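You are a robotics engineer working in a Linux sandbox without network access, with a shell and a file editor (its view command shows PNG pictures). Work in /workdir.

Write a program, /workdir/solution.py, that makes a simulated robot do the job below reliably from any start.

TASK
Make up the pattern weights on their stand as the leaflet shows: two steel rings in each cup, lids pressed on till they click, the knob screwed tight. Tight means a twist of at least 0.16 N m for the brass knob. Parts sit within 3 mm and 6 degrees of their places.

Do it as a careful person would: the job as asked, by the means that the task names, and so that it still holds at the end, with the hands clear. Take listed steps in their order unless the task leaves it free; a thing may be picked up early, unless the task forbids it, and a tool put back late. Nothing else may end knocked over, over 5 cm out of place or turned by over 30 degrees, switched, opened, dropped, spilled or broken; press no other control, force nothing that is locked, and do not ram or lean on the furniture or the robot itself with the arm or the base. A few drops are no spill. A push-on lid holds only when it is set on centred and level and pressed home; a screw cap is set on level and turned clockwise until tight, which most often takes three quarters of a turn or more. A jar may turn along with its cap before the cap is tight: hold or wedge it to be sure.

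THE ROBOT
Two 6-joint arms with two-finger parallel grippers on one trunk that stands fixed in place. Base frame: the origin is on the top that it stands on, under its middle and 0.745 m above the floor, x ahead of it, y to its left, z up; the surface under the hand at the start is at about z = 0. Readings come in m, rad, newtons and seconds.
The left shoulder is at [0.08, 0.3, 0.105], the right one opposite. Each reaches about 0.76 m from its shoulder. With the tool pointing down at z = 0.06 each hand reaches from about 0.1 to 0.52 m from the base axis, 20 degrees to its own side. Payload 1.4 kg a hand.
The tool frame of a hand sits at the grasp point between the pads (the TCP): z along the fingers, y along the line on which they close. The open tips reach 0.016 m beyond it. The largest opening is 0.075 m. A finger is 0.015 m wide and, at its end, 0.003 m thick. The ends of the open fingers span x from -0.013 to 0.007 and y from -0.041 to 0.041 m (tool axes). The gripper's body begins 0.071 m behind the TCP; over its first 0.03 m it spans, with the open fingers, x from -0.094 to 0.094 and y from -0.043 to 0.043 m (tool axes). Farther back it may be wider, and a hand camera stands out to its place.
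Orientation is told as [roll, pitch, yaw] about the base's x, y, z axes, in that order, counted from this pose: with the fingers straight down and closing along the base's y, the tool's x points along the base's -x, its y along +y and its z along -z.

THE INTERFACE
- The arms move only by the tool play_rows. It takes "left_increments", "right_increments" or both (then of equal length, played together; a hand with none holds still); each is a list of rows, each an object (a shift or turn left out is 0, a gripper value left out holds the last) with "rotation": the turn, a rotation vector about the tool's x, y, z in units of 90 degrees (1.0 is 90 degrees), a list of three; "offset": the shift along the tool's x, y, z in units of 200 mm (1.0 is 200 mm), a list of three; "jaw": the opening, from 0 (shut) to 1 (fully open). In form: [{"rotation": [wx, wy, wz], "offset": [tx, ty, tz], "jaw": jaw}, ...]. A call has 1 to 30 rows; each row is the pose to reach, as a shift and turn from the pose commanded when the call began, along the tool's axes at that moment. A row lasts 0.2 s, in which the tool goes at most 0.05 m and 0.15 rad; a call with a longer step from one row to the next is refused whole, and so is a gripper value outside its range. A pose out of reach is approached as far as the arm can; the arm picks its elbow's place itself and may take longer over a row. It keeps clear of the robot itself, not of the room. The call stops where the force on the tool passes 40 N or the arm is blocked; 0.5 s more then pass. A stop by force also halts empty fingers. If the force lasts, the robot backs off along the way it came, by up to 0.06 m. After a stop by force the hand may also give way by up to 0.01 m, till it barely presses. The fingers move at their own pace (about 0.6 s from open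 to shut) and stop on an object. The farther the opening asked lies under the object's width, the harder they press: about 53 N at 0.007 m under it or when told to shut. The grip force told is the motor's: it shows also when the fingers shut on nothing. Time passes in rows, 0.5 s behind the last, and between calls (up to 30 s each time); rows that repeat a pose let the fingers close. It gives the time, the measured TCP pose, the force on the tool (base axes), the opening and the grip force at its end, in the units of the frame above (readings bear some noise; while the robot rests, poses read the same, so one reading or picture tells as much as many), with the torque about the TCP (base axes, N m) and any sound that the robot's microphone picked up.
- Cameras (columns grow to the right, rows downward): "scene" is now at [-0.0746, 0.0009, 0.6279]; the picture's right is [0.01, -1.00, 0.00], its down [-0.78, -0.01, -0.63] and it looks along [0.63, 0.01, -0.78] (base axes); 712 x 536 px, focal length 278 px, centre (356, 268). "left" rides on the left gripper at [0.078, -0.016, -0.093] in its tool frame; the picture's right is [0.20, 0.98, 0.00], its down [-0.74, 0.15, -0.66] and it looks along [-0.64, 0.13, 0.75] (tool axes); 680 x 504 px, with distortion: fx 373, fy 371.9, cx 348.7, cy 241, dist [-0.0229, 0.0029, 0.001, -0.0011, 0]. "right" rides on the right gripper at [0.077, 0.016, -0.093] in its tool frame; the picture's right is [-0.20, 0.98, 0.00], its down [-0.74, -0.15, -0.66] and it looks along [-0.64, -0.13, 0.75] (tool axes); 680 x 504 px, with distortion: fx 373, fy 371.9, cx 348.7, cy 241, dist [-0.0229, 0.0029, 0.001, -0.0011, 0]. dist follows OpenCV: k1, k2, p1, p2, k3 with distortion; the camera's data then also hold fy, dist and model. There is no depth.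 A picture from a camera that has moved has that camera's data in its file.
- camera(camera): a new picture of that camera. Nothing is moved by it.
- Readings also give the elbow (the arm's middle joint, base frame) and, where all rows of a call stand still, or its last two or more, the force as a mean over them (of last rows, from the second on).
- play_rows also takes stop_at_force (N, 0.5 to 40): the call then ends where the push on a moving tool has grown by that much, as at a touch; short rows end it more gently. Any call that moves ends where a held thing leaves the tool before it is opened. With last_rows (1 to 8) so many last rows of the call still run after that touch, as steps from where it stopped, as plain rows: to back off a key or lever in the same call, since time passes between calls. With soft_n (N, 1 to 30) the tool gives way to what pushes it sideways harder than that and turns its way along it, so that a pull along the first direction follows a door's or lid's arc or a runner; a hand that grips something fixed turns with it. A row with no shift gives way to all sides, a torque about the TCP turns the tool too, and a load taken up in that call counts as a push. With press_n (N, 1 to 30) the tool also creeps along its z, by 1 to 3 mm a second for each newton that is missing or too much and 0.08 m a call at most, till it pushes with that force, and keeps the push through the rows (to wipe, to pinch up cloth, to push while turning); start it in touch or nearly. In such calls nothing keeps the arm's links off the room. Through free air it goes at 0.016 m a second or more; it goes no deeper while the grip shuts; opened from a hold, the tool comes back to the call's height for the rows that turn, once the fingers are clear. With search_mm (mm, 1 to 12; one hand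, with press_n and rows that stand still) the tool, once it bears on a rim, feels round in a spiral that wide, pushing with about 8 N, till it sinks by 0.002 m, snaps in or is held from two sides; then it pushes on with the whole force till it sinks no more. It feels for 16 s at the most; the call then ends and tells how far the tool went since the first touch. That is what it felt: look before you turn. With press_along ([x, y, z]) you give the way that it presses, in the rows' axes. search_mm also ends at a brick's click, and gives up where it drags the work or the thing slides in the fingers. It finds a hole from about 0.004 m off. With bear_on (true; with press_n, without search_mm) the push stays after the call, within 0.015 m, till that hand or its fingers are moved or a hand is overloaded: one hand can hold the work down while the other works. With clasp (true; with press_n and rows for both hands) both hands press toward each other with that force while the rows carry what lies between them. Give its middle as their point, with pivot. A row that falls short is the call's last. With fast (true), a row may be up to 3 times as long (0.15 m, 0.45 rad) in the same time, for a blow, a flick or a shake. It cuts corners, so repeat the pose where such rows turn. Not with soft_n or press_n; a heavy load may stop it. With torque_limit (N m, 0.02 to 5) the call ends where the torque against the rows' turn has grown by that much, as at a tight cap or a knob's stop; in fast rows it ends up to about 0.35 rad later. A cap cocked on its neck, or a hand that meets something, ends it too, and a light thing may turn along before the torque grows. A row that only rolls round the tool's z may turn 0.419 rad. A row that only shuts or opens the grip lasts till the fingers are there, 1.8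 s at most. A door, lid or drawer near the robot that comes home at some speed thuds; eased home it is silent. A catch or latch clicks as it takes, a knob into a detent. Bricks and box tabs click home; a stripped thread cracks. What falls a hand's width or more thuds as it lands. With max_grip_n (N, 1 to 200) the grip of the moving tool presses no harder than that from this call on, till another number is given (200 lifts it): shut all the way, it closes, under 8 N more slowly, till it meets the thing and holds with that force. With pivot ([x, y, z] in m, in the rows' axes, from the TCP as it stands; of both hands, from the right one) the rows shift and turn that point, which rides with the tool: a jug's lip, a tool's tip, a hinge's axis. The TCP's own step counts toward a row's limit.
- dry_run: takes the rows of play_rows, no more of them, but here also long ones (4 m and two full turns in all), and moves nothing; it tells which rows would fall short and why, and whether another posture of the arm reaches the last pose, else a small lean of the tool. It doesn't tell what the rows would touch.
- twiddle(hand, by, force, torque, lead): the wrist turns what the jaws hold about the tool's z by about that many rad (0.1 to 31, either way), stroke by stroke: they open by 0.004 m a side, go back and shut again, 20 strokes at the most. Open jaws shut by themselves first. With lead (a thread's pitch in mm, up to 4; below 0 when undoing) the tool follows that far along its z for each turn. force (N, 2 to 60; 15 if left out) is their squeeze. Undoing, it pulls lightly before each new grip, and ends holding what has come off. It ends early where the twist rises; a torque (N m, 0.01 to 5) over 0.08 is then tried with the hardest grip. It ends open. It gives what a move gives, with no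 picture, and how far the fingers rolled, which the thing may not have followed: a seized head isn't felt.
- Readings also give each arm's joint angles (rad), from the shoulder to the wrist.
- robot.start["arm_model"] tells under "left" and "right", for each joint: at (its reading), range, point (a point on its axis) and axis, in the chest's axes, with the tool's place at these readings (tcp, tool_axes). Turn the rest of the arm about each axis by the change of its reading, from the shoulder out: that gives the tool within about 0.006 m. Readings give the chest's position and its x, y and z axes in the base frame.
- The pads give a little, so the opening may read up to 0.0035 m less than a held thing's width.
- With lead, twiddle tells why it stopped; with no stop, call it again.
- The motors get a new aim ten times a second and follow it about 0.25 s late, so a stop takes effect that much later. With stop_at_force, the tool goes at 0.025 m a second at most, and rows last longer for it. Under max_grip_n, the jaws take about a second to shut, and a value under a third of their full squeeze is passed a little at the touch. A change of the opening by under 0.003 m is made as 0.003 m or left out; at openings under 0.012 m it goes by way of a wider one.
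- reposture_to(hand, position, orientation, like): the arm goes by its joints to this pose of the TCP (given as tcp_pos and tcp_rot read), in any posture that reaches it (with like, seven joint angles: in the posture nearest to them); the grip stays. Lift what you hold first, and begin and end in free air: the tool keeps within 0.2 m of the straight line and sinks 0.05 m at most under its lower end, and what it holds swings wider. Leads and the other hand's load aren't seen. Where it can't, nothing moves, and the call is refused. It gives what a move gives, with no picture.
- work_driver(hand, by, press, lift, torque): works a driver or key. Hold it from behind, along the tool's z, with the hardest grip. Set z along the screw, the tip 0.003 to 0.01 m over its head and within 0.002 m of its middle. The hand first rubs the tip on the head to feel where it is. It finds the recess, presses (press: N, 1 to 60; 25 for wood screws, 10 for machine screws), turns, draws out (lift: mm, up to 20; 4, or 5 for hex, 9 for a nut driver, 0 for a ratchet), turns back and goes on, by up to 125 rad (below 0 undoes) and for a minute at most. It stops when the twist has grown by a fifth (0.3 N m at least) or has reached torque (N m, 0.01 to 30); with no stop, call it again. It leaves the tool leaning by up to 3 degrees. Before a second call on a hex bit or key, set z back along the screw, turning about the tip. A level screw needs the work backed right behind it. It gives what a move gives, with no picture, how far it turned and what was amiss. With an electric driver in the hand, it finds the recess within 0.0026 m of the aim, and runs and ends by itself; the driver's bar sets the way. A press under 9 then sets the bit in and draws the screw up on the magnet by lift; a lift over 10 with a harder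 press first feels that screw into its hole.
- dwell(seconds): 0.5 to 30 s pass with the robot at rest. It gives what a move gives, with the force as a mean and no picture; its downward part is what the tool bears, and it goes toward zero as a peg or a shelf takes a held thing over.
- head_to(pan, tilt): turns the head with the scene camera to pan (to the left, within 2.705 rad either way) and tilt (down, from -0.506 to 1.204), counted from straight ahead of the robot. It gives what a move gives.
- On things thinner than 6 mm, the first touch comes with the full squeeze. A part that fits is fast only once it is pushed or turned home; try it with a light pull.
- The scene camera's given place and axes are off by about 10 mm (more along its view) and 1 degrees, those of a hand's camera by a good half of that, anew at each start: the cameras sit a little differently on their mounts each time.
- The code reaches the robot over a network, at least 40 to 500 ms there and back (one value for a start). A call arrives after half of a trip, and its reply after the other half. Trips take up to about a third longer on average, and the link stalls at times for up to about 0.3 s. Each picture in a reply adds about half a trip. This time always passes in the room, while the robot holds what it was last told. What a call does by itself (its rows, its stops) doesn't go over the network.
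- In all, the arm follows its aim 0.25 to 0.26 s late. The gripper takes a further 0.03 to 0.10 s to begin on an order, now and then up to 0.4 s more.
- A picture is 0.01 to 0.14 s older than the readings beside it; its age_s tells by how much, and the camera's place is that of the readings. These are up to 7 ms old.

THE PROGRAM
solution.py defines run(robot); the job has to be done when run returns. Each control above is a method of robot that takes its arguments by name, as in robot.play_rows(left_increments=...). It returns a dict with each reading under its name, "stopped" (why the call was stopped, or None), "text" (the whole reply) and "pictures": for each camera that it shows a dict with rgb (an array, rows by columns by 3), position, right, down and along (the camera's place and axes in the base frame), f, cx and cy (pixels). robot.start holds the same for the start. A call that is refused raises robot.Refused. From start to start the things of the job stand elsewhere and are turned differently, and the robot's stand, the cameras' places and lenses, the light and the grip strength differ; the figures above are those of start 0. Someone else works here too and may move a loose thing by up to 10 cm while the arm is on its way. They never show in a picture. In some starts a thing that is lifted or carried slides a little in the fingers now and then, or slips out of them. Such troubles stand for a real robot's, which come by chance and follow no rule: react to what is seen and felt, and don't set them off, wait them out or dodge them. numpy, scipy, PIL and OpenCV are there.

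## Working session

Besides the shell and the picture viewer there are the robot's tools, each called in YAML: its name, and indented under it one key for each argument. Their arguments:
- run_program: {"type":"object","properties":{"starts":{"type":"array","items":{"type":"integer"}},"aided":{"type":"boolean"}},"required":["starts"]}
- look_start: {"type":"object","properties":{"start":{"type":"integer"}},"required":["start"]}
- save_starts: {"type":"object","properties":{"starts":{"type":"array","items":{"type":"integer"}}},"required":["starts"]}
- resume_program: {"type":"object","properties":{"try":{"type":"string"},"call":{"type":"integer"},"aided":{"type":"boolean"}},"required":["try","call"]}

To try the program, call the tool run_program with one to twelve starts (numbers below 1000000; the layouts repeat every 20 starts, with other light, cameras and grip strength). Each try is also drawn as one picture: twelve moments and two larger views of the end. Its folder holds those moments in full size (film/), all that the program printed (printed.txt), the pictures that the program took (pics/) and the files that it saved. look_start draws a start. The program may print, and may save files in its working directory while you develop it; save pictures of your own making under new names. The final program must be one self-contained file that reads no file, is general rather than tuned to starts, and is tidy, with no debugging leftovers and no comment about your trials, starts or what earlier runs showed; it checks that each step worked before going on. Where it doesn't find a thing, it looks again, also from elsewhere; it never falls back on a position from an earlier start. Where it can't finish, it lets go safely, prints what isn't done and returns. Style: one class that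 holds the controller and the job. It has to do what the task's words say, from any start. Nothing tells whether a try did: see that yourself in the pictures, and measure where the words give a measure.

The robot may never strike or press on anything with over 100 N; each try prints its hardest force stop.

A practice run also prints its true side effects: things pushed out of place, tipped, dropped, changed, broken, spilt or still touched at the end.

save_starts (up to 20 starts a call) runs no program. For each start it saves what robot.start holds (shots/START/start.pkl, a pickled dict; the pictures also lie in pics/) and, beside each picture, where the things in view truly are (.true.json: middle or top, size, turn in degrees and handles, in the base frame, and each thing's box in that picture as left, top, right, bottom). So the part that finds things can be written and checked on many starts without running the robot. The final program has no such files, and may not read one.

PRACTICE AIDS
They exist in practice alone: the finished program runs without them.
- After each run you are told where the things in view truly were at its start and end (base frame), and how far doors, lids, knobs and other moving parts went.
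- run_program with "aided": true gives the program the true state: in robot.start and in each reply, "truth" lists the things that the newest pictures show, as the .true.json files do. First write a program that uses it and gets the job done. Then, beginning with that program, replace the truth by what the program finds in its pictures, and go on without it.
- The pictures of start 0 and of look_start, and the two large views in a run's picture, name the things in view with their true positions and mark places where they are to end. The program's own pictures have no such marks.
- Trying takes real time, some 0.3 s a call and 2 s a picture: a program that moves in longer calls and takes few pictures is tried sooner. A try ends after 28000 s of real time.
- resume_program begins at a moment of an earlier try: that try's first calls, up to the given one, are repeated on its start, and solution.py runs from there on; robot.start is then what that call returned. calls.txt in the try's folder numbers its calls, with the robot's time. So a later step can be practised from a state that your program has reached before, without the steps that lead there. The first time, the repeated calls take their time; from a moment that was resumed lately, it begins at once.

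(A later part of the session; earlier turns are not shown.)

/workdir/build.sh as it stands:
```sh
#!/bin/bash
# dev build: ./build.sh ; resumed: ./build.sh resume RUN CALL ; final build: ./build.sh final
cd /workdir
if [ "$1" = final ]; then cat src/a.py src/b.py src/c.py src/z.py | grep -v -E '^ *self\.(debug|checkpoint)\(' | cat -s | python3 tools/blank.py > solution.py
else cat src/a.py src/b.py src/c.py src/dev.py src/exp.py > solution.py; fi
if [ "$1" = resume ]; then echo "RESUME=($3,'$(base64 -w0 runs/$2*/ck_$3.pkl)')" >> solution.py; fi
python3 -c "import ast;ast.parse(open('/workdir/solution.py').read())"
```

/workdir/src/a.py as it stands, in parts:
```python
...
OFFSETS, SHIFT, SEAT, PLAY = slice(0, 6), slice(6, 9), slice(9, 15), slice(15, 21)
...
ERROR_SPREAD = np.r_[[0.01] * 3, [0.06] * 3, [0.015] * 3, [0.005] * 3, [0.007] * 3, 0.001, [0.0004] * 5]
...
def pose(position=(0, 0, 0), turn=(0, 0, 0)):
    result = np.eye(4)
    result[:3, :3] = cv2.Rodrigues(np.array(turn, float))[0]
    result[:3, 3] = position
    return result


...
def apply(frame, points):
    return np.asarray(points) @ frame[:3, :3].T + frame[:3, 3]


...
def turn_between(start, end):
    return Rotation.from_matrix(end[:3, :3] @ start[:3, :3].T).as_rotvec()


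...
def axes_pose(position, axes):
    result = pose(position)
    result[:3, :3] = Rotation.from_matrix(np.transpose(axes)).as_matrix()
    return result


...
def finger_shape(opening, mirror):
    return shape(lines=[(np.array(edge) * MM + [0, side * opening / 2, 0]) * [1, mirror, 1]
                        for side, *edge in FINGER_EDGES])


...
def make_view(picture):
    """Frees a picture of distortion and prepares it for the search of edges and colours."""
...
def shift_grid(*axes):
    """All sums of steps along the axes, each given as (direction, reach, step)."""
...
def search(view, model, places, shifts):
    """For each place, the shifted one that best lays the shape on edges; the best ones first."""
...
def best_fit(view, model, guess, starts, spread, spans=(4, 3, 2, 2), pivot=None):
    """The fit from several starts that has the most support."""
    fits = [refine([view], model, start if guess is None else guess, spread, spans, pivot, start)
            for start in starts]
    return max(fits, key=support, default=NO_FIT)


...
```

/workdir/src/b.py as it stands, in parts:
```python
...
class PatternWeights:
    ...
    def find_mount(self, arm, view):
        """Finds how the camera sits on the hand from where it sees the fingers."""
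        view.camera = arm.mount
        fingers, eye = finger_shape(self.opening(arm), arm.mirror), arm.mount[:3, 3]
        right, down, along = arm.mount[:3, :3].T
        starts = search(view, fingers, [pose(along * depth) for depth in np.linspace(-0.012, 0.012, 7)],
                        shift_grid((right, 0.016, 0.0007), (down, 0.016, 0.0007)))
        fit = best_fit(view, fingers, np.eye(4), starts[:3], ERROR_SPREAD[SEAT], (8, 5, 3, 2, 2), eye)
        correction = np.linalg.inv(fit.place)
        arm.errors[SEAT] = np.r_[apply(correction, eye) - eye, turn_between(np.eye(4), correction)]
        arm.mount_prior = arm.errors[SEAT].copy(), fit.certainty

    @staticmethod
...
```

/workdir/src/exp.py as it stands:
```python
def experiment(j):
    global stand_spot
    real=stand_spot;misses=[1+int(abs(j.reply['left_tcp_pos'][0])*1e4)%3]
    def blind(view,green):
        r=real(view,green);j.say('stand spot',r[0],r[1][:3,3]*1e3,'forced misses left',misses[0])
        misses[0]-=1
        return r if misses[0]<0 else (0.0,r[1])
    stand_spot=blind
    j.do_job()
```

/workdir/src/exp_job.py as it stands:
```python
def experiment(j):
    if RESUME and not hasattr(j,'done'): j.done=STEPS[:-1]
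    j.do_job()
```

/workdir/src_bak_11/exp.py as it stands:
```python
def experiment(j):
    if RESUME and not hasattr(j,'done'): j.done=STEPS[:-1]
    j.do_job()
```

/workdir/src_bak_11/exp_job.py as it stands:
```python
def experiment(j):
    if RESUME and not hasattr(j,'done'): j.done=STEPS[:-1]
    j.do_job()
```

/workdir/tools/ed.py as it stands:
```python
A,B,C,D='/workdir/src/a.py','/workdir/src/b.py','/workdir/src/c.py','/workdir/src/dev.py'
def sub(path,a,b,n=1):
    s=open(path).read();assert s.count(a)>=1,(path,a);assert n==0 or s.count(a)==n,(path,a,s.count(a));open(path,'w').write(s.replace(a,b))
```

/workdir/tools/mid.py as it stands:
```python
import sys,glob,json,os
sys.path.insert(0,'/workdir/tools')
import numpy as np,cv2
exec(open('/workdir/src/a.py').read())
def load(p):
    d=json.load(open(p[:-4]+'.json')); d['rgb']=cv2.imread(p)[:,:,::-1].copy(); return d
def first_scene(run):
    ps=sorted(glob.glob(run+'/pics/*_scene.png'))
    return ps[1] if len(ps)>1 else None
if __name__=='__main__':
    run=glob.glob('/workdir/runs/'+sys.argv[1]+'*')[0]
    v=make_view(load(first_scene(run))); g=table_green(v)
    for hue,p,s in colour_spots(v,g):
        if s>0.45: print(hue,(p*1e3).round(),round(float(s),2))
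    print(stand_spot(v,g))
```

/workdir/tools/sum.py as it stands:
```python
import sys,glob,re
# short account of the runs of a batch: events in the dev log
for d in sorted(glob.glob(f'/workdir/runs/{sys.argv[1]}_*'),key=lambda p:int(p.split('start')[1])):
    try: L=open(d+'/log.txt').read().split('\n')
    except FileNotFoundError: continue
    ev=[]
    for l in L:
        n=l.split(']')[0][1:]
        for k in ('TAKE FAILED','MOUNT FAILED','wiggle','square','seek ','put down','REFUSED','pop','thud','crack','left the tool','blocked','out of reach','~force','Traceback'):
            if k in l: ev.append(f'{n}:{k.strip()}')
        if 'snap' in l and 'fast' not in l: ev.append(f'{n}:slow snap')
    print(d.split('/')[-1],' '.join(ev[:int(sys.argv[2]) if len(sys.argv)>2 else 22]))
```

View /workdir/my/t.png

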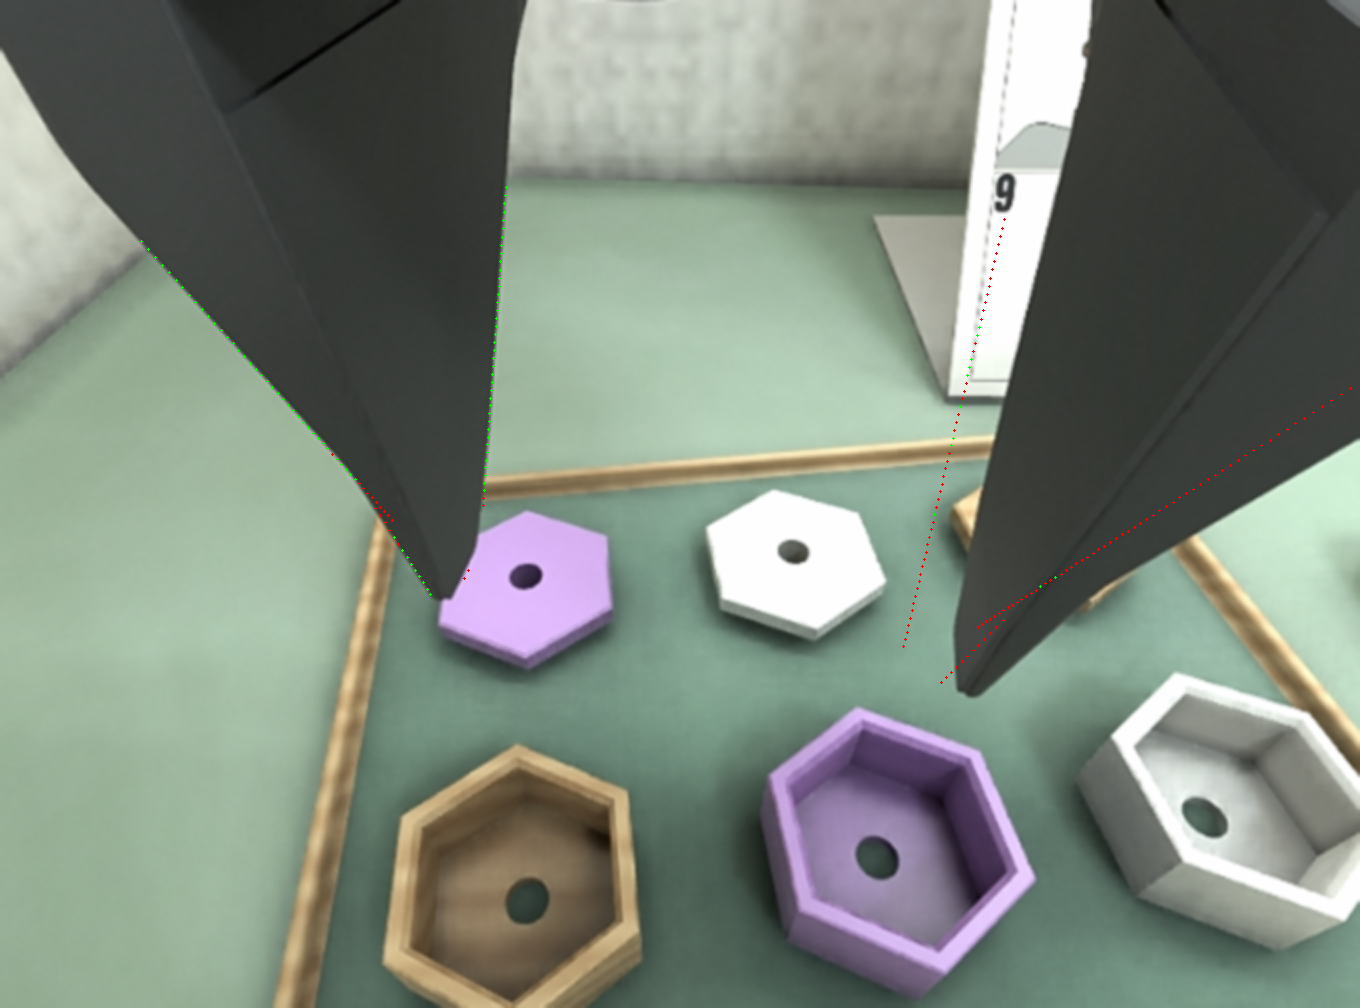

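```bash
cd /workdir && cat > tools/mountall.py <<'EOF'
import sys,glob,json,os,pickle,time
sys.path.insert(0,'/workdir/tools')
from mid import *
def fitmount(view,mirror,depths,top,reach=0.016):
    mount=axes_pose([0.0773, 0.016 * mirror, -0.0933],[(-0.2027 * mirror, 0.9792, 0), (-0.7385, -0.1529 * mirror, -0.6567),(-0.6431, -0.133 * mirror, 0.7541)])
    view.camera=mount
    fingers,eye=finger_shape(0.075,mirror),mount[:3,3]
    right,down,along=mount[:3,:3].T
    starts=search(view,fingers,[pose(along*d) for d in depths],shift_grid((right,reach,0.0007),(down,reach,0.0007)))
    fit=best_fit(view,fingers,np.eye(4),starts[:top],ERROR_SPREAD[SEAT],(8,5,3,2,2),eye)
    c=np.linalg.inv(fit.place)
    return fit.quality,fit.count,(apply(c,eye)-eye)@mount[:3,:3]*1e3
if __name__=='__main__':
    seen=set();out=[]
    for run in sorted(glob.glob('/workdir/runs/0[4-7]*'))[::-1]:
        st=int(run.split('start')[1])
        if st in seen or st%2!=int(sys.argv[1]): continue
        for side,m in(('left',-1),('right',1)):
            ps=sorted(glob.glob(run+f'/pics/*_{side}.png'))[1:2]
            if not ps or int(os.path.basename(ps[0])[:3])>60: continue
            seen.add(st);v=make_view(load(ps[0]))
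            out.append((os.path.basename(run),side,fitmount(v,m,np.linspace(-.012,.012,7),3),fitmount(v,m,np.linspace(-.032,.032,17),3,0.022)))
    pickle.dump(out,open(f'/workdir/my/mounts{sys.argv[1]}.pkl','wb'))
EOF
export OMP_NUM_THREADS=1 OPENBLAS_NUM_THREADS=1; (python3 tools/mountall.py 0 & python3 tools/mountall.py 1; wait); python3 - <<'EOF'
import pickle,numpy as np
np.set_printoptions(precision=2,suppress=True)
R=pickle.load(open('/workdir/my/mounts0.pkl','rb'))+pickle.load(open('/workdir/my/mounts1.pkl','rb'))
print(len(R))
for k in(2,3):
    q=np.array([r[k][0] for r in R]);v=np.array([r[k][2] for r in R])
    print('q',np.percentile(q,[0,1,5,50]),'sd',v.std(0),'min',v.min(0),'max',v.max(0))
for r in R:
    if np.abs(r[2][2]-r[3][2]).max()>0.4 or r[3][0]<0.75: print(r)
EOF
```

```text
312
q [0.47 0.86 0.87 0.89] sd [3.48 3.23 6.7 ] min [-12.66  -9.97 -13.93] max [ 9.62  6.26 16.43]
q [0.85 0.86 0.87 0.89] sd [3.49 3.23 6.78] min [-12.66  -9.97 -13.93] max [ 9.62  6.26 21.27]
('072_start191', 'left', (np.float64(0.4678111587982833), 233, array([ 3.22,  1.71, 11.03])), (np.float64(0.8645418326693227), 251, array([ 5.41,  1.03, 21.27])))
```

```bash
cd /workdir && python3 - <<'EOF'
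import sys; sys.path.insert(0,'tools')
from ed import *
sub(B,'''        """Finds how the camera sits on the hand from where it sees the fingers."""''','''        """Finds how the camera sits on the hand from where it sees the fingers, if they show clearly."""''')
sub(B,'''np.linspace(-0.012, 0.012, 7)],
                        shift_grid((right, 0.016, 0.0007), (down, 0.016, 0.0007)))''','''np.linspace(-0.032, 0.032, 17)],
                        shift_grid((right, 0.022, 0.0007), (down, 0.022, 0.0007)))''')
sub(B,'''        correction = np.linalg.inv(fit.place)
        arm.errors[SEAT] = np.r_[apply(correction, eye) - eye, turn_between(np.eye(4), correction)]
        arm.mount_prior = arm.errors[SEAT].copy(), fit.certainty
''','''        if fit.quality > 0.65:
            correction = np.linalg.inv(fit.place)
            arm.errors[SEAT] = np.r_[apply(correction, eye) - eye, turn_between(np.eye(4), correction)]
            arm.mount_prior = arm.errors[SEAT].copy(), fit.certainty
''')
EOF
cp src/exp_job.py src/exp.py; ./build.sh
# how near are other searches to their limits? (first stand view vs scene spot, first parts)
python3 - <<'EOF'
import pickle,numpy as np,glob,json
C=pickle.load(open('/workdir/my/spots.pkl','rb'))
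def stand(layout):
    for t in json.load(open(f'/workdir/shots/{layout}/pics/000_scene.true.json'))['things']:
        if t['name']=='weight stand': return np.array(t['centre'][:2]),np.radians(t['yaw'])
E=[]
for r,sp,st,tm in C:
    c,y=stand(int(r.split('start')[1])%20);P=st[1]
    E.append([*((P[:2,3]-c)*1e3),np.degrees((np.arctan2(P[1,0],P[0,0])-y+np.pi/2)%np.pi-np.pi/2)])
E=np.array(E);print(E.mean(0).round(1),E.std(0).round(1),E.min(0).round(1),E.max(0).round(1))
import re
D=[]
for d in sorted(glob.glob('/workdir/runs/0[5-7]*/log.txt')):
    last={}
    for l in open(d):
        m=re.match(r'\[\d+\] sight (\w+) \d+ deg \[([^\]]*)\] mm \[([^\]]*)\]',l)
        if m: last[m.group(1)]=[float(x) for x in (m.group(2)+' '+m.group(3)).split()]
    D+=list(last.values())
D=np.array(D);print(len(D));print('sd',D.std(0).round(1));print('max',np.abs(D).max(0).round(1))
EOF
```

```text
[2.7 0.  0.1] [12.3 10.5  1.4] [-22.  -25.   -2.8] [39. 30.  4.]
298
sd [0.2 0.4 0.6 2.5 1.4 2.9 8.7 4.4 3.4]
max [ 0.9  2.2  1.7  7.3  3.7  8.  27.1 13.2 11. ]
```

run_program:
  starts: [191,61,62,63,64,65,66,67,68,69]
  aided: true

```text
start 191: the program ran to its end; ended at 1598 s after 593 calls; force stops 0; side effects: none; picture: runs/073_start191/film.png
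truly, at the start (base frame, m): weight stand middle [0.351, -0.041, 0.083], turned -90.0 degrees; weight cup middle [0.309, 0.153, 0.018], turned -78.0 degrees; steel ring middle [0.29, -0.207, 0.009], turned -87.0 degrees; steel ring middle [0.385, -0.202, 0.009], turned -87.0 degrees; weight cup middle [0.272, 0.333, 0.018], turned -78.0 degrees; steel ring middle [0.293, -0.278, 0.009], turned -87.0 degrees; steel ring middle [0.388, -0.274, 0.009], turned -87.0 degrees; weight cup middle [0.29, 0.243, 0.018], turned -78.0 degrees; steel ring middle [0.297, -0.35, 0.009], turned -87.0 degrees; steel ring middle [0.392, -0.346, 0.009], turned -87.0 degrees; ring pincushion middle [0.395, -0.415, 0.018], turned -87.0 degrees; weight lid middle [0.388, 0.264, 0.012], turned -78.0 degrees; weight lid middle [0.407, 0.173, 0.012], turned -78.0 degrees; weight lid middle [0.369, 0.354, 0.012], turned -78.0 degrees; brass knob middle [0.3, -0.419, 0.015], turned -87.0 degrees; ring tray middle [0.345, -0.309, 0.007], turned -87.0 degrees
truly, at the end (base frame, m): weight stand middle [0.351, -0.041, 0.083], turned -90.0 degrees; weight cup middle [0.351, -0.04, 0.037], turned -90.0 degrees; weight cup middle [0.352, -0.04, 0.072], turned -90.0 degrees; weight cup middle [0.351, -0.041, 0.106], turned -149.0 degrees; ring pincushion middle [0.351, -0.041, 0.14], turned -27.0 degrees; weight lid middle [0.351, -0.04, 0.052], turned -150.0 degrees; weight lid middle [0.352, -0.04, 0.086], turned -149.0 degrees; weight lid middle [0.351, -0.041, 0.121], turned -149.0 degrees; brass knob middle [0.351, -0.041, 0.165], turned -19.0 degrees; ring tray middle [0.345, -0.309, 0.007], turned -87.0 degrees; cup tray middle [0.339, 0.253, 0.007], turned -78.0 degrees

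start 61: the program ran to its end; ended at 1747 s after 581 calls; force stops 0; side effects: none; picture: runs/073_start61/film.png
truly, at the start (base frame, m): weight stand middle [0.356, -0.032, 0.083], turned -82.0 degrees; weight cup middle [0.345, 0.164, 0.018], turned -77.0 degrees; steel ring middle [0.325, -0.211, 0.009], turned -85.0 degrees; steel ring middle [0.42, -0.204, 0.009], turned -85.0 degrees; weight cup middle [0.304, 0.344, 0.018], turned -77.0 degrees; steel ring middle [0.331, -0.283, 0.009], turned -85.0 degrees; steel ring middle [0.426, -0.275, 0.009], turned -85.0 degrees; weight cup middle [0.324, 0.254, 0.018], turned -77.0 degrees; steel ring middle [0.337, -0.355, 0.009], turned -85.0 degrees; steel ring middle [0.431, -0.347, 0.009], turned -85.0 degrees; ring pincushion middle [0.437, -0.416, 0.018], turned -85.0 degrees; weight lid middle [0.422, 0.276, 0.012], turned -77.0 degrees; weight lid middle [0.442, 0.187, 0.012], turned -77.0 degrees; weight lid middle [0.401, 0.366, 0.012], turned -77.0 degrees; brass knob middle [0.342, -0.423, 0.015], turned -85.0 degrees; cup tray middle [0.373, 0.265, 0.007], turned -77.0 degrees
truly, at the end (base frame, m): weight stand middle [0.356, -0.032, 0.083], turned -82.0 degrees; weight cup middle [0.356, -0.032, 0.037], turned -82.0 degrees; weight cup middle [0.356, -0.032, 0.072], turned -82.0 degrees; weight cup middle [0.356, -0.032, 0.106], turned -143.0 degrees; ring pincushion middle [0.355, -0.032, 0.14], turned -26.0 degrees; weight lid middle [0.356, -0.032, 0.052], turned -142.0 degrees; weight lid middle [0.356, -0.032, 0.086], turned -142.0 degrees; weight lid middle [0.356, -0.032, 0.121], turned -142.0 degrees; brass knob middle [0.356, -0.032, 0.165], turned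 -19.0 degrees; ring tray middle [0.384, -0.312, 0.007], turned -85.0 degrees; cup tray middle [0.373, 0.265, 0.007], turned -77.0 degrees

start 62: the program ran to its end; ended at 1640 s after 580 calls; force stops 0; side effects: none; picture: runs/073_start62/film.png
truly, at the start (base frame, m): weight stand middle [0.324, 0.078, 0.083], turned -85.0 degrees; weight cup middle [0.236, 0.266, 0.018], turned -91.0 degrees; steel ring middle [0.295, -0.104, 0.009], turned -103.0 degrees; steel ring middle [0.388, -0.125, 0.009], turned -103.0 degrees; steel ring middle [0.279, -0.174, 0.009], turned -103.0 degrees; steel ring middle [0.372, -0.195, 0.009], turned -103.0 degrees; weight cup middle [0.238, 0.358, 0.018], turned -91.0 degrees; steel ring middle [0.263, -0.244, 0.009], turned -103.0 degrees; steel ring middle [0.356, -0.265, 0.009], turned -103.0 degrees; ring pincushion middle [0.34, -0.333, 0.018], turned -103.0 degrees; weight lid middle [0.338, 0.356, 0.012], turned -91.0 degrees; weight lid middle [0.336, 0.264, 0.012], turned -91.0 degrees; weight lid middle [0.34, 0.448, 0.012], turned -91.0 degrees; brass knob middle [0.248, -0.312, 0.015], turned -103.0 degrees; ring tray middle [0.32, -0.217, 0.007], turned -103.0 degrees; cup tray middle [0.288, 0.357, 0.007], turned -91.0 degrees
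truly, at the end (base frame, m): weight stand middle [0.324, 0.078, 0.083], turned -85.0 degrees; weight cup middle [0.324, 0.078, 0.037], turned 155.0 degrees; weight cup middle [0.324, 0.078, 0.072], turned -145.0 degrees; weight cup middle [0.323, 0.078, 0.106], turned 155.0 degrees; ring pincushion middle [0.324, 0.077, 0.14], turned -41.0 degrees; weight lid middle [0.324, 0.078, 0.052], turned 155.0 degrees; weight lid middle [0.324, 0.078, 0.086], turned -144.0 degrees; weight lid middle [0.323, 0.078, 0.121], turned 155.0 degrees; brass knob middle [0.324, 0.078, 0.165], turned -14.0 degrees; cup tray middle [0.288, 0.357, 0.007], turned -91.0 degrees; ring tray middle [0.321, -0.217, 0.007], turned -103.0 degrees

start 63: the program ran to its end; ended at 1753 s after 569 calls; force stops 0; side effects: none; picture: runs/073_start63/film.png
truly, at the start (base frame, m): weight stand middle [0.288, -0.018, 0.083], turned -95.0 degrees; weight cup middle [0.26, 0.169, 0.018], turned -91.0 degrees; steel ring middle [0.263, -0.229, 0.009], turned -86.0 degrees; steel ring middle [0.357, -0.222, 0.009], turned -86.0 degrees; weight cup middle [0.264, 0.353, 0.018], turned -91.0 degrees; steel ring middle [0.268, -0.301, 0.009], turned -86.0 degrees; steel ring middle [0.363, -0.293, 0.009], turned -86.0 degrees; weight cup middle [0.262, 0.261, 0.018], turned -91.0 degrees; steel ring middle [0.274, -0.372, 0.009], turned -86.0 degrees; steel ring middle [0.368, -0.365, 0.009], turned -86.0 degrees; ring pincushion middle [0.374, -0.434, 0.018], turned -86.0 degrees; weight lid middle [0.362, 0.258, 0.012], turned -91.0 degrees; weight lid middle [0.36, 0.166, 0.012], turned -91.0 degrees; weight lid middle [0.364, 0.35, 0.012], turned -91.0 degrees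; ring tray middle [0.32, -0.33, 0.007], turned -86.0 degrees; cup tray middle [0.312, 0.26, 0.007], turned -91.0 degrees
truly, at the end (base frame, m): weight stand middle [0.287, -0.019, 0.083], turned -95.0 degrees; weight cup middle [0.287, -0.019, 0.037], turned -156.0 degrees; weight cup middle [0.287, -0.018, 0.072], turned 145.0 degrees; weight cup middle [0.287, -0.019, 0.106], turned -95.0 degrees; ring pincushion middle [0.287, -0.018, 0.14], turned -12.0 degrees; weight lid middle [0.287, -0.019, 0.052], turned -156.0 degrees; weight lid middle [0.287, -0.018, 0.086], turned -155.0 degrees; weight lid middle [0.287, -0.019, 0.121], turned -155.0 degrees; brass knob middle [0.287, -0.019, 0.165], turned 8.0 degrees; ring tray middle [0.321, -0.33, 0.007], turned -86.0 degrees; cup tray middle [0.312, 0.26, 0.007], turned -91.0 degrees

start 64: the program ran to its end; ended at 1741 s after 577 calls; force stops 0; side effects: none; picture: runs/073_start64/film.png
truly, at the start (base frame, m): weight stand middle [0.359, 0.072, 0.083], turned -91.0 degrees; weight cup middle [0.279, 0.299, 0.018], turned -105.0 degrees; steel ring middle [0.29, -0.105, 0.009], turned -88.0 degrees; steel ring middle [0.385, -0.102, 0.009], turned -88.0 degrees; weight cup middle [0.326, 0.477, 0.018], turned -105.0 degrees; steel ring middle [0.293, -0.177, 0.009], turned -88.0 degrees; steel ring middle [0.388, -0.174, 0.009], turned -88.0 degrees; weight cup middle [0.302, 0.388, 0.018], turned -105.0 degrees; steel ring middle [0.295, -0.249, 0.009], turned -88.0 degrees; steel ring middle [0.39, -0.246, 0.009], turned -88.0 degrees; ring pincushion middle [0.393, -0.315, 0.018], turned -88.0 degrees; weight lid middle [0.399, 0.363, 0.012], turned -105.0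 degrees; weight lid middle [0.376, 0.274, 0.012], turned -105.0 degrees; weight lid middle [0.423, 0.452, 0.012], turned -105.0 degrees; brass knob middle [0.298, -0.318, 0.015], turned -88.0 degrees; cup tray middle [0.351, 0.375, 0.007], turned -105.0 degrees
truly, at the end (base frame, m): weight stand middle [0.359, 0.072, 0.083], turned -91.0 degrees; weight cup middle [0.36, 0.072, 0.037], turned 151.0 degrees; weight cup middle [0.36, 0.072, 0.072], turned 150.0 degrees; weight cup middle [0.358, 0.072, 0.106], turned 150.0 degrees; ring pincushion middle [0.359, 0.072, 0.14], turned 2.0 degrees; weight lid middle [0.36, 0.072, 0.052], turned 150.0 degrees; weight lid middle [0.36, 0.072, 0.086], turned -150.0 degrees; weight lid middle [0.358, 0.072, 0.121], turned 149.0 degrees; brass knob middle [0.359, 0.072, 0.165], turned -19.0 degrees; cup tray middle [0.351, 0.375, 0.007], turned -105.0 degrees; ring tray middle [0.344, -0.208, 0.007], turned -88.0 degrees

start 65: the program ran to its end; ended at 2031 s after 647 calls; force stops 0; side effects: none; picture: runs/073_start65/film.png
truly, at the start (base frame, m): weight stand middle [0.387, 0.086, 0.083], turned -78.0 degrees; weight cup middle [0.294, 0.295, 0.018], turned -82.0 degrees; steel ring middle [0.282, -0.138, 0.009], turned -80.0 degrees; steel ring middle [0.375, -0.121, 0.009], turned -80.0 degrees; steel ring middle [0.295, -0.209, 0.009], turned -80.0 degrees; steel ring middle [0.388, -0.191, 0.009], turned -80.0 degrees; weight cup middle [0.282, 0.386, 0.018], turned -82.0 degrees; steel ring middle [0.308, -0.279, 0.009], turned -80.0 degrees; steel ring middle [0.401, -0.262, 0.009], turned -80.0 degrees; ring pincushion middle [0.414, -0.33, 0.018], turned -80.0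 degrees; weight lid middle [0.381, 0.4, 0.012], turned -82.0 degrees; weight lid middle [0.393, 0.308, 0.012], turned -82.0 degrees; weight lid middle [0.368, 0.491, 0.012], turned -82.0 degrees; brass knob middle [0.32, -0.347, 0.015], turned -80.0 degrees; ring tray middle [0.35, -0.232, 0.007], turned -80.0 degrees; cup tray middle [0.331, 0.393, 0.007], turned -82.0 degrees
truly, at the end (base frame, m): weight stand middle [0.387, 0.086, 0.083], turned -78.0 degrees; weight cup middle [0.386, 0.085, 0.037], turned -79.0 degrees; weight cup middle [0.387, 0.086, 0.072], turned 162.0 degrees; weight cup middle [0.387, 0.086, 0.106], turned 162.0 degrees; ring pincushion middle [0.387, 0.086, 0.14], turned -23.0 degrees; weight lid middle [0.386, 0.085, 0.052], turned -140.0 degrees; weight lid middle [0.387, 0.086, 0.086], turned -138.0 degrees; weight lid middle [0.387, 0.086, 0.121], turned -138.0 degrees; brass knob middle [0.387, 0.086, 0.165], turned -21.0 degrees; cup tray middle [0.331, 0.393, 0.007], turned -82.0 degrees; ring tray middle [0.35, -0.232, 0.007], turned -80.0 degrees

start 66: the program ran to its end; ended at 1468 s after 551 calls; force stops 0; side effects: none; picture: runs/073_start66/film.png
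truly, at the start (base frame, m): weight stand middle [0.248, -0.024, 0.083], turned -94.0 degrees; weight cup middle [0.198, 0.165, 0.018], turned -94.0 degrees; steel ring middle [0.234, -0.193, 0.009], turned -99.0 degrees; steel ring middle [0.328, -0.209, 0.009], turned -99.0 degrees; weight cup middle [0.212, 0.349, 0.018], turned -94.0 degrees; steel ring middle [0.223, -0.264, 0.009], turned -99.0 degrees; steel ring middle [0.317, -0.28, 0.009], turned -99.0 degrees; weight cup middle [0.205, 0.257, 0.018], turned -94.0 degrees; steel ring middle [0.211, -0.335, 0.009], turned -99.0 degrees; steel ring middle [0.305, -0.351, 0.009], turned -99.0 degrees; ring pincushion middle [0.294, -0.419, 0.018], turned -99.0 degrees; weight lid middle [0.305, 0.249, 0.012], turned -94.0 degrees; weight lid middle [0.298, 0.158, 0.012], turned -94.0 degrees; weight lid middle [0.312, 0.341, 0.012], turned -94.0 degrees; ring tray middle [0.267, -0.305, 0.007], turned -99.0 degrees; cup tray middle [0.255, 0.253, 0.007], turned -94.0 degrees
truly, at the end (base frame, m): weight stand middle [0.248, -0.024, 0.083], turned -95.0 degrees; weight cup middle [0.249, -0.025, 0.037], turned -154.0 degrees; weight cup middle [0.248, -0.024, 0.072], turned -94.0 degrees; weight cup middle [0.249, -0.024, 0.106], turned 146.0 degrees; ring pincushion middle [0.249, -0.025, 0.14], turned -18.0 degrees; weight lid middle [0.249, -0.025, 0.052], turned -154.0 degrees; weight lid middle [0.248, -0.024, 0.086], turned -154.0 degrees; weight lid middle [0.249, -0.024, 0.121], turned -154.0 degrees; brass knob middle [0.248, -0.024, 0.165], turned 38.0 degrees; ring tray middle [0.267, -0.305, 0.007], turned -99.0 degrees; cup tray middle [0.255, 0.253, 0.007], turned -94.0 degrees

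start 67: the program ran to its end; ended at 1488 s after 565 calls; force stops 0; side effects: none; picture: runs/073_start67/film.png
truly, at the start (base frame, m): weight stand middle [0.36, -0.006, 0.083], turned -84.0 degrees; weight cup middle [0.289, 0.191, 0.018], turned -93.0 degrees; steel ring middle [0.3, -0.196, 0.009], turned -89.0 degrees; steel ring middle [0.395, -0.194, 0.009], turned -89.0 degrees; weight cup middle [0.299, 0.375, 0.018], turned -93.0 degrees; steel ring middle [0.301, -0.268, 0.009], turned -89.0 degrees; steel ring middle [0.396, -0.266, 0.009], turned -89.0 degrees; weight cup middle [0.294, 0.283, 0.018], turned -93.0 degrees; steel ring middle [0.303, -0.34, 0.009], turned -89.0 degrees; steel ring middle [0.398, -0.338, 0.009], turned -89.0 degrees; ring pincushion middle [0.399, -0.407, 0.018], turned -89.0 degrees; weight lid middle [0.394, 0.277, 0.012], turned -93.0 degrees; weight lid middle [0.389, 0.185, 0.012], turned -93.0 degrees; weight lid middle [0.399, 0.369, 0.012], turned -93.0 degrees; brass knob middle [0.304, -0.409, 0.015], turned -89.0 degrees; cup tray middle [0.344, 0.28, 0.007], turned -93.0 degrees
truly, at the end (base frame, m): weight stand middle [0.36, -0.006, 0.083], turned -84.0 degrees; weight cup middle [0.359, -0.005, 0.037], turned -143.0 degrees; weight cup middle [0.359, -0.005, 0.072], turned 156.0 degrees; weight cup middle [0.36, -0.006, 0.106], turned -84.0 degrees; ring pincushion middle [0.359, -0.006, 0.14], turned -27.0 degrees; weight lid middle [0.359, -0.005, 0.052], turned -144.0 degrees; weight lid middle [0.359, -0.005, 0.086], turned -144.0 degrees; weight lid middle [0.36, -0.006, 0.121], turned -144.0 degrees; brass knob middle [0.36, -0.006, 0.165], turned -21.0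 degrees; ring tray middle [0.352, -0.299, 0.007], turned -89.0 degrees; cup tray middle [0.344, 0.28, 0.007], turned -93.0 degrees

start 68: the program ran to its end; ended at 1768 s after 623 calls; force stops 0; side effects: none; picture: runs/073_start68/film.png
truly, at the start (base frame, m): weight stand middle [0.388, 0.019, 0.083], turned -105.0 degrees; weight cup middle [0.343, 0.237, 0.018], turned -79.0 degrees; steel ring middle [0.298, -0.173, 0.009], turned -92.0 degrees; steel ring middle [0.393, -0.176, 0.009], turned -92.0 degrees; weight cup middle [0.307, 0.417, 0.018], turned -79.0 degrees; steel ring middle [0.295, -0.244, 0.009], turned -92.0 degrees; steel ring middle [0.39, -0.248, 0.009], turned -92.0 degrees; weight cup middle [0.325, 0.327, 0.018], turned -79.0 degrees; steel ring middle [0.292, -0.316, 0.009], turned -92.0 degrees; steel ring middle [0.387, -0.32, 0.009], turned -92.0 degrees; ring pincushion middle [0.385, -0.389, 0.018], turned -92.0 degrees; weight lid middle [0.423, 0.347, 0.012], turned -79.0 degrees; weight lid middle [0.441, 0.256, 0.012], turned -79.0 degrees; weight lid middle [0.405, 0.437, 0.012], turned -79.0 degrees; brass knob middle [0.29, -0.385, 0.015], turned -92.0 degrees; cup tray middle [0.374, 0.337, 0.007], turned -79.0 degrees
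truly, at the end (base frame, m): weight stand middle [0.388, 0.019, 0.083], turned -106.0 degrees; weight cup middle [0.387, 0.019, 0.037], turned -106.0 degrees; weight cup middle [0.388, 0.019, 0.072], turned -106.0 degrees; weight cup middle [0.388, 0.019, 0.106], turned -105.0 degrees; ring pincushion middle [0.388, 0.019, 0.14], turned -31.0 degrees; weight lid middle [0.387, 0.019, 0.052], turned -106.0 degrees; weight lid middle [0.388, 0.019, 0.086], turned -105.0 degrees; weight lid middle [0.388, 0.019, 0.121], turned -105.0 degrees; brass knob middle [0.388, 0.019, 0.165], turned -19.0 degrees; cup tray middle [0.374, 0.337, 0.007], turned -79.0 degrees; ring tray middle [0.344, -0.279, 0.007], turned -92.0 degrees

start 69: the program ran to its end; ended at 1554 s after 587 calls; force stops 0; side effects: none; picture: runs/073_start69/film.png
truly, at the start (base frame, m): weight stand middle [0.34, -0.034, 0.083], turned -97.0 degrees; weight cup middle [0.272, 0.156, 0.018], turned -75.0 degrees; steel ring middle [0.264, -0.208, 0.009], turned -102.0 degrees; steel ring middle [0.357, -0.228, 0.009], turned -102.0 degrees; weight cup middle [0.224, 0.334, 0.018], turned -75.0 degrees; steel ring middle [0.25, -0.279, 0.009], turned -102.0 degrees; steel ring middle [0.343, -0.298, 0.009], turned -102.0 degrees; weight cup middle [0.248, 0.245, 0.018], turned -75.0 degrees; steel ring middle [0.235, -0.349, 0.009], turned -102.0 degrees; steel ring middle [0.328, -0.369, 0.009], turned -102.0 degrees; ring pincushion middle [0.314, -0.436, 0.018], turned -102.0 degrees; weight lid middle [0.345, 0.271, 0.012], turned -75.0 degrees; weight lid middle [0.369, 0.182, 0.012], turned -75.0 degrees; weight lid middle [0.321, 0.36, 0.012], turned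 -75.0 degrees; cup tray middle [0.296, 0.258, 0.007], turned -75.0 degrees; ring tray middle [0.292, -0.321, 0.007], turned -102.0 degrees
truly, at the end (base frame, m): weight stand middle [0.34, -0.034, 0.083], turned -98.0 degrees; weight cup middle [0.34, -0.034, 0.037], turned -157.0 degrees; weight cup middle [0.339, -0.034, 0.072], turned 142.0 degrees; weight cup middle [0.34, -0.034, 0.106], turned -157.0 degrees; ring pincushion middle [0.34, -0.034, 0.14], turned -30.0 degrees; weight lid middle [0.34, -0.034, 0.052], turned -157.0 degrees; weight lid middle [0.339, -0.034, 0.086], turned -158.0 degrees; weight lid middle [0.34, -0.034, 0.121], turned -157.0 degrees; brass knob middle [0.34, -0.034, 0.165], turned 15.0 degrees; ring tray middle [0.293, -0.321, 0.007], turned -102.0 degrees; cup tray middle [0.296, 0.258, 0.007], turned -75.0 degrees
```

```bash
cd /workdir; python3 tools/sum.py 073; grep -h "would meet" runs/073*/log.txt | cut -c1-200; cp -r src src_bak_12
./build.sh final; python3 tools/unused.py; awk 'length>120' solution.py; grep -n -i -E "debug|checkpoint|traceback|truth|open\(|pickle|start [0-9]|run 0" solution.py; wc -l solution.py; python3 -m pyflakes solution.py 2>/dev/null | head; cp solution.py my/final_v3.py
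```

```text
073_start61 
073_start62 
073_start63 401:wiggle
073_start64 126:wiggle 207:wiggle 343:wiggle 573:out of reach
073_start65 184:wiggle 233:wiggle 343:wiggle
073_start66 254:wiggle 543:left the tool
073_start67 68:wiggle
073_start68 
073_start69 
073_start191 167:wiggle 443:square
unused def run
unused def __init__
unused attrs {None}
1782 solution.py
```

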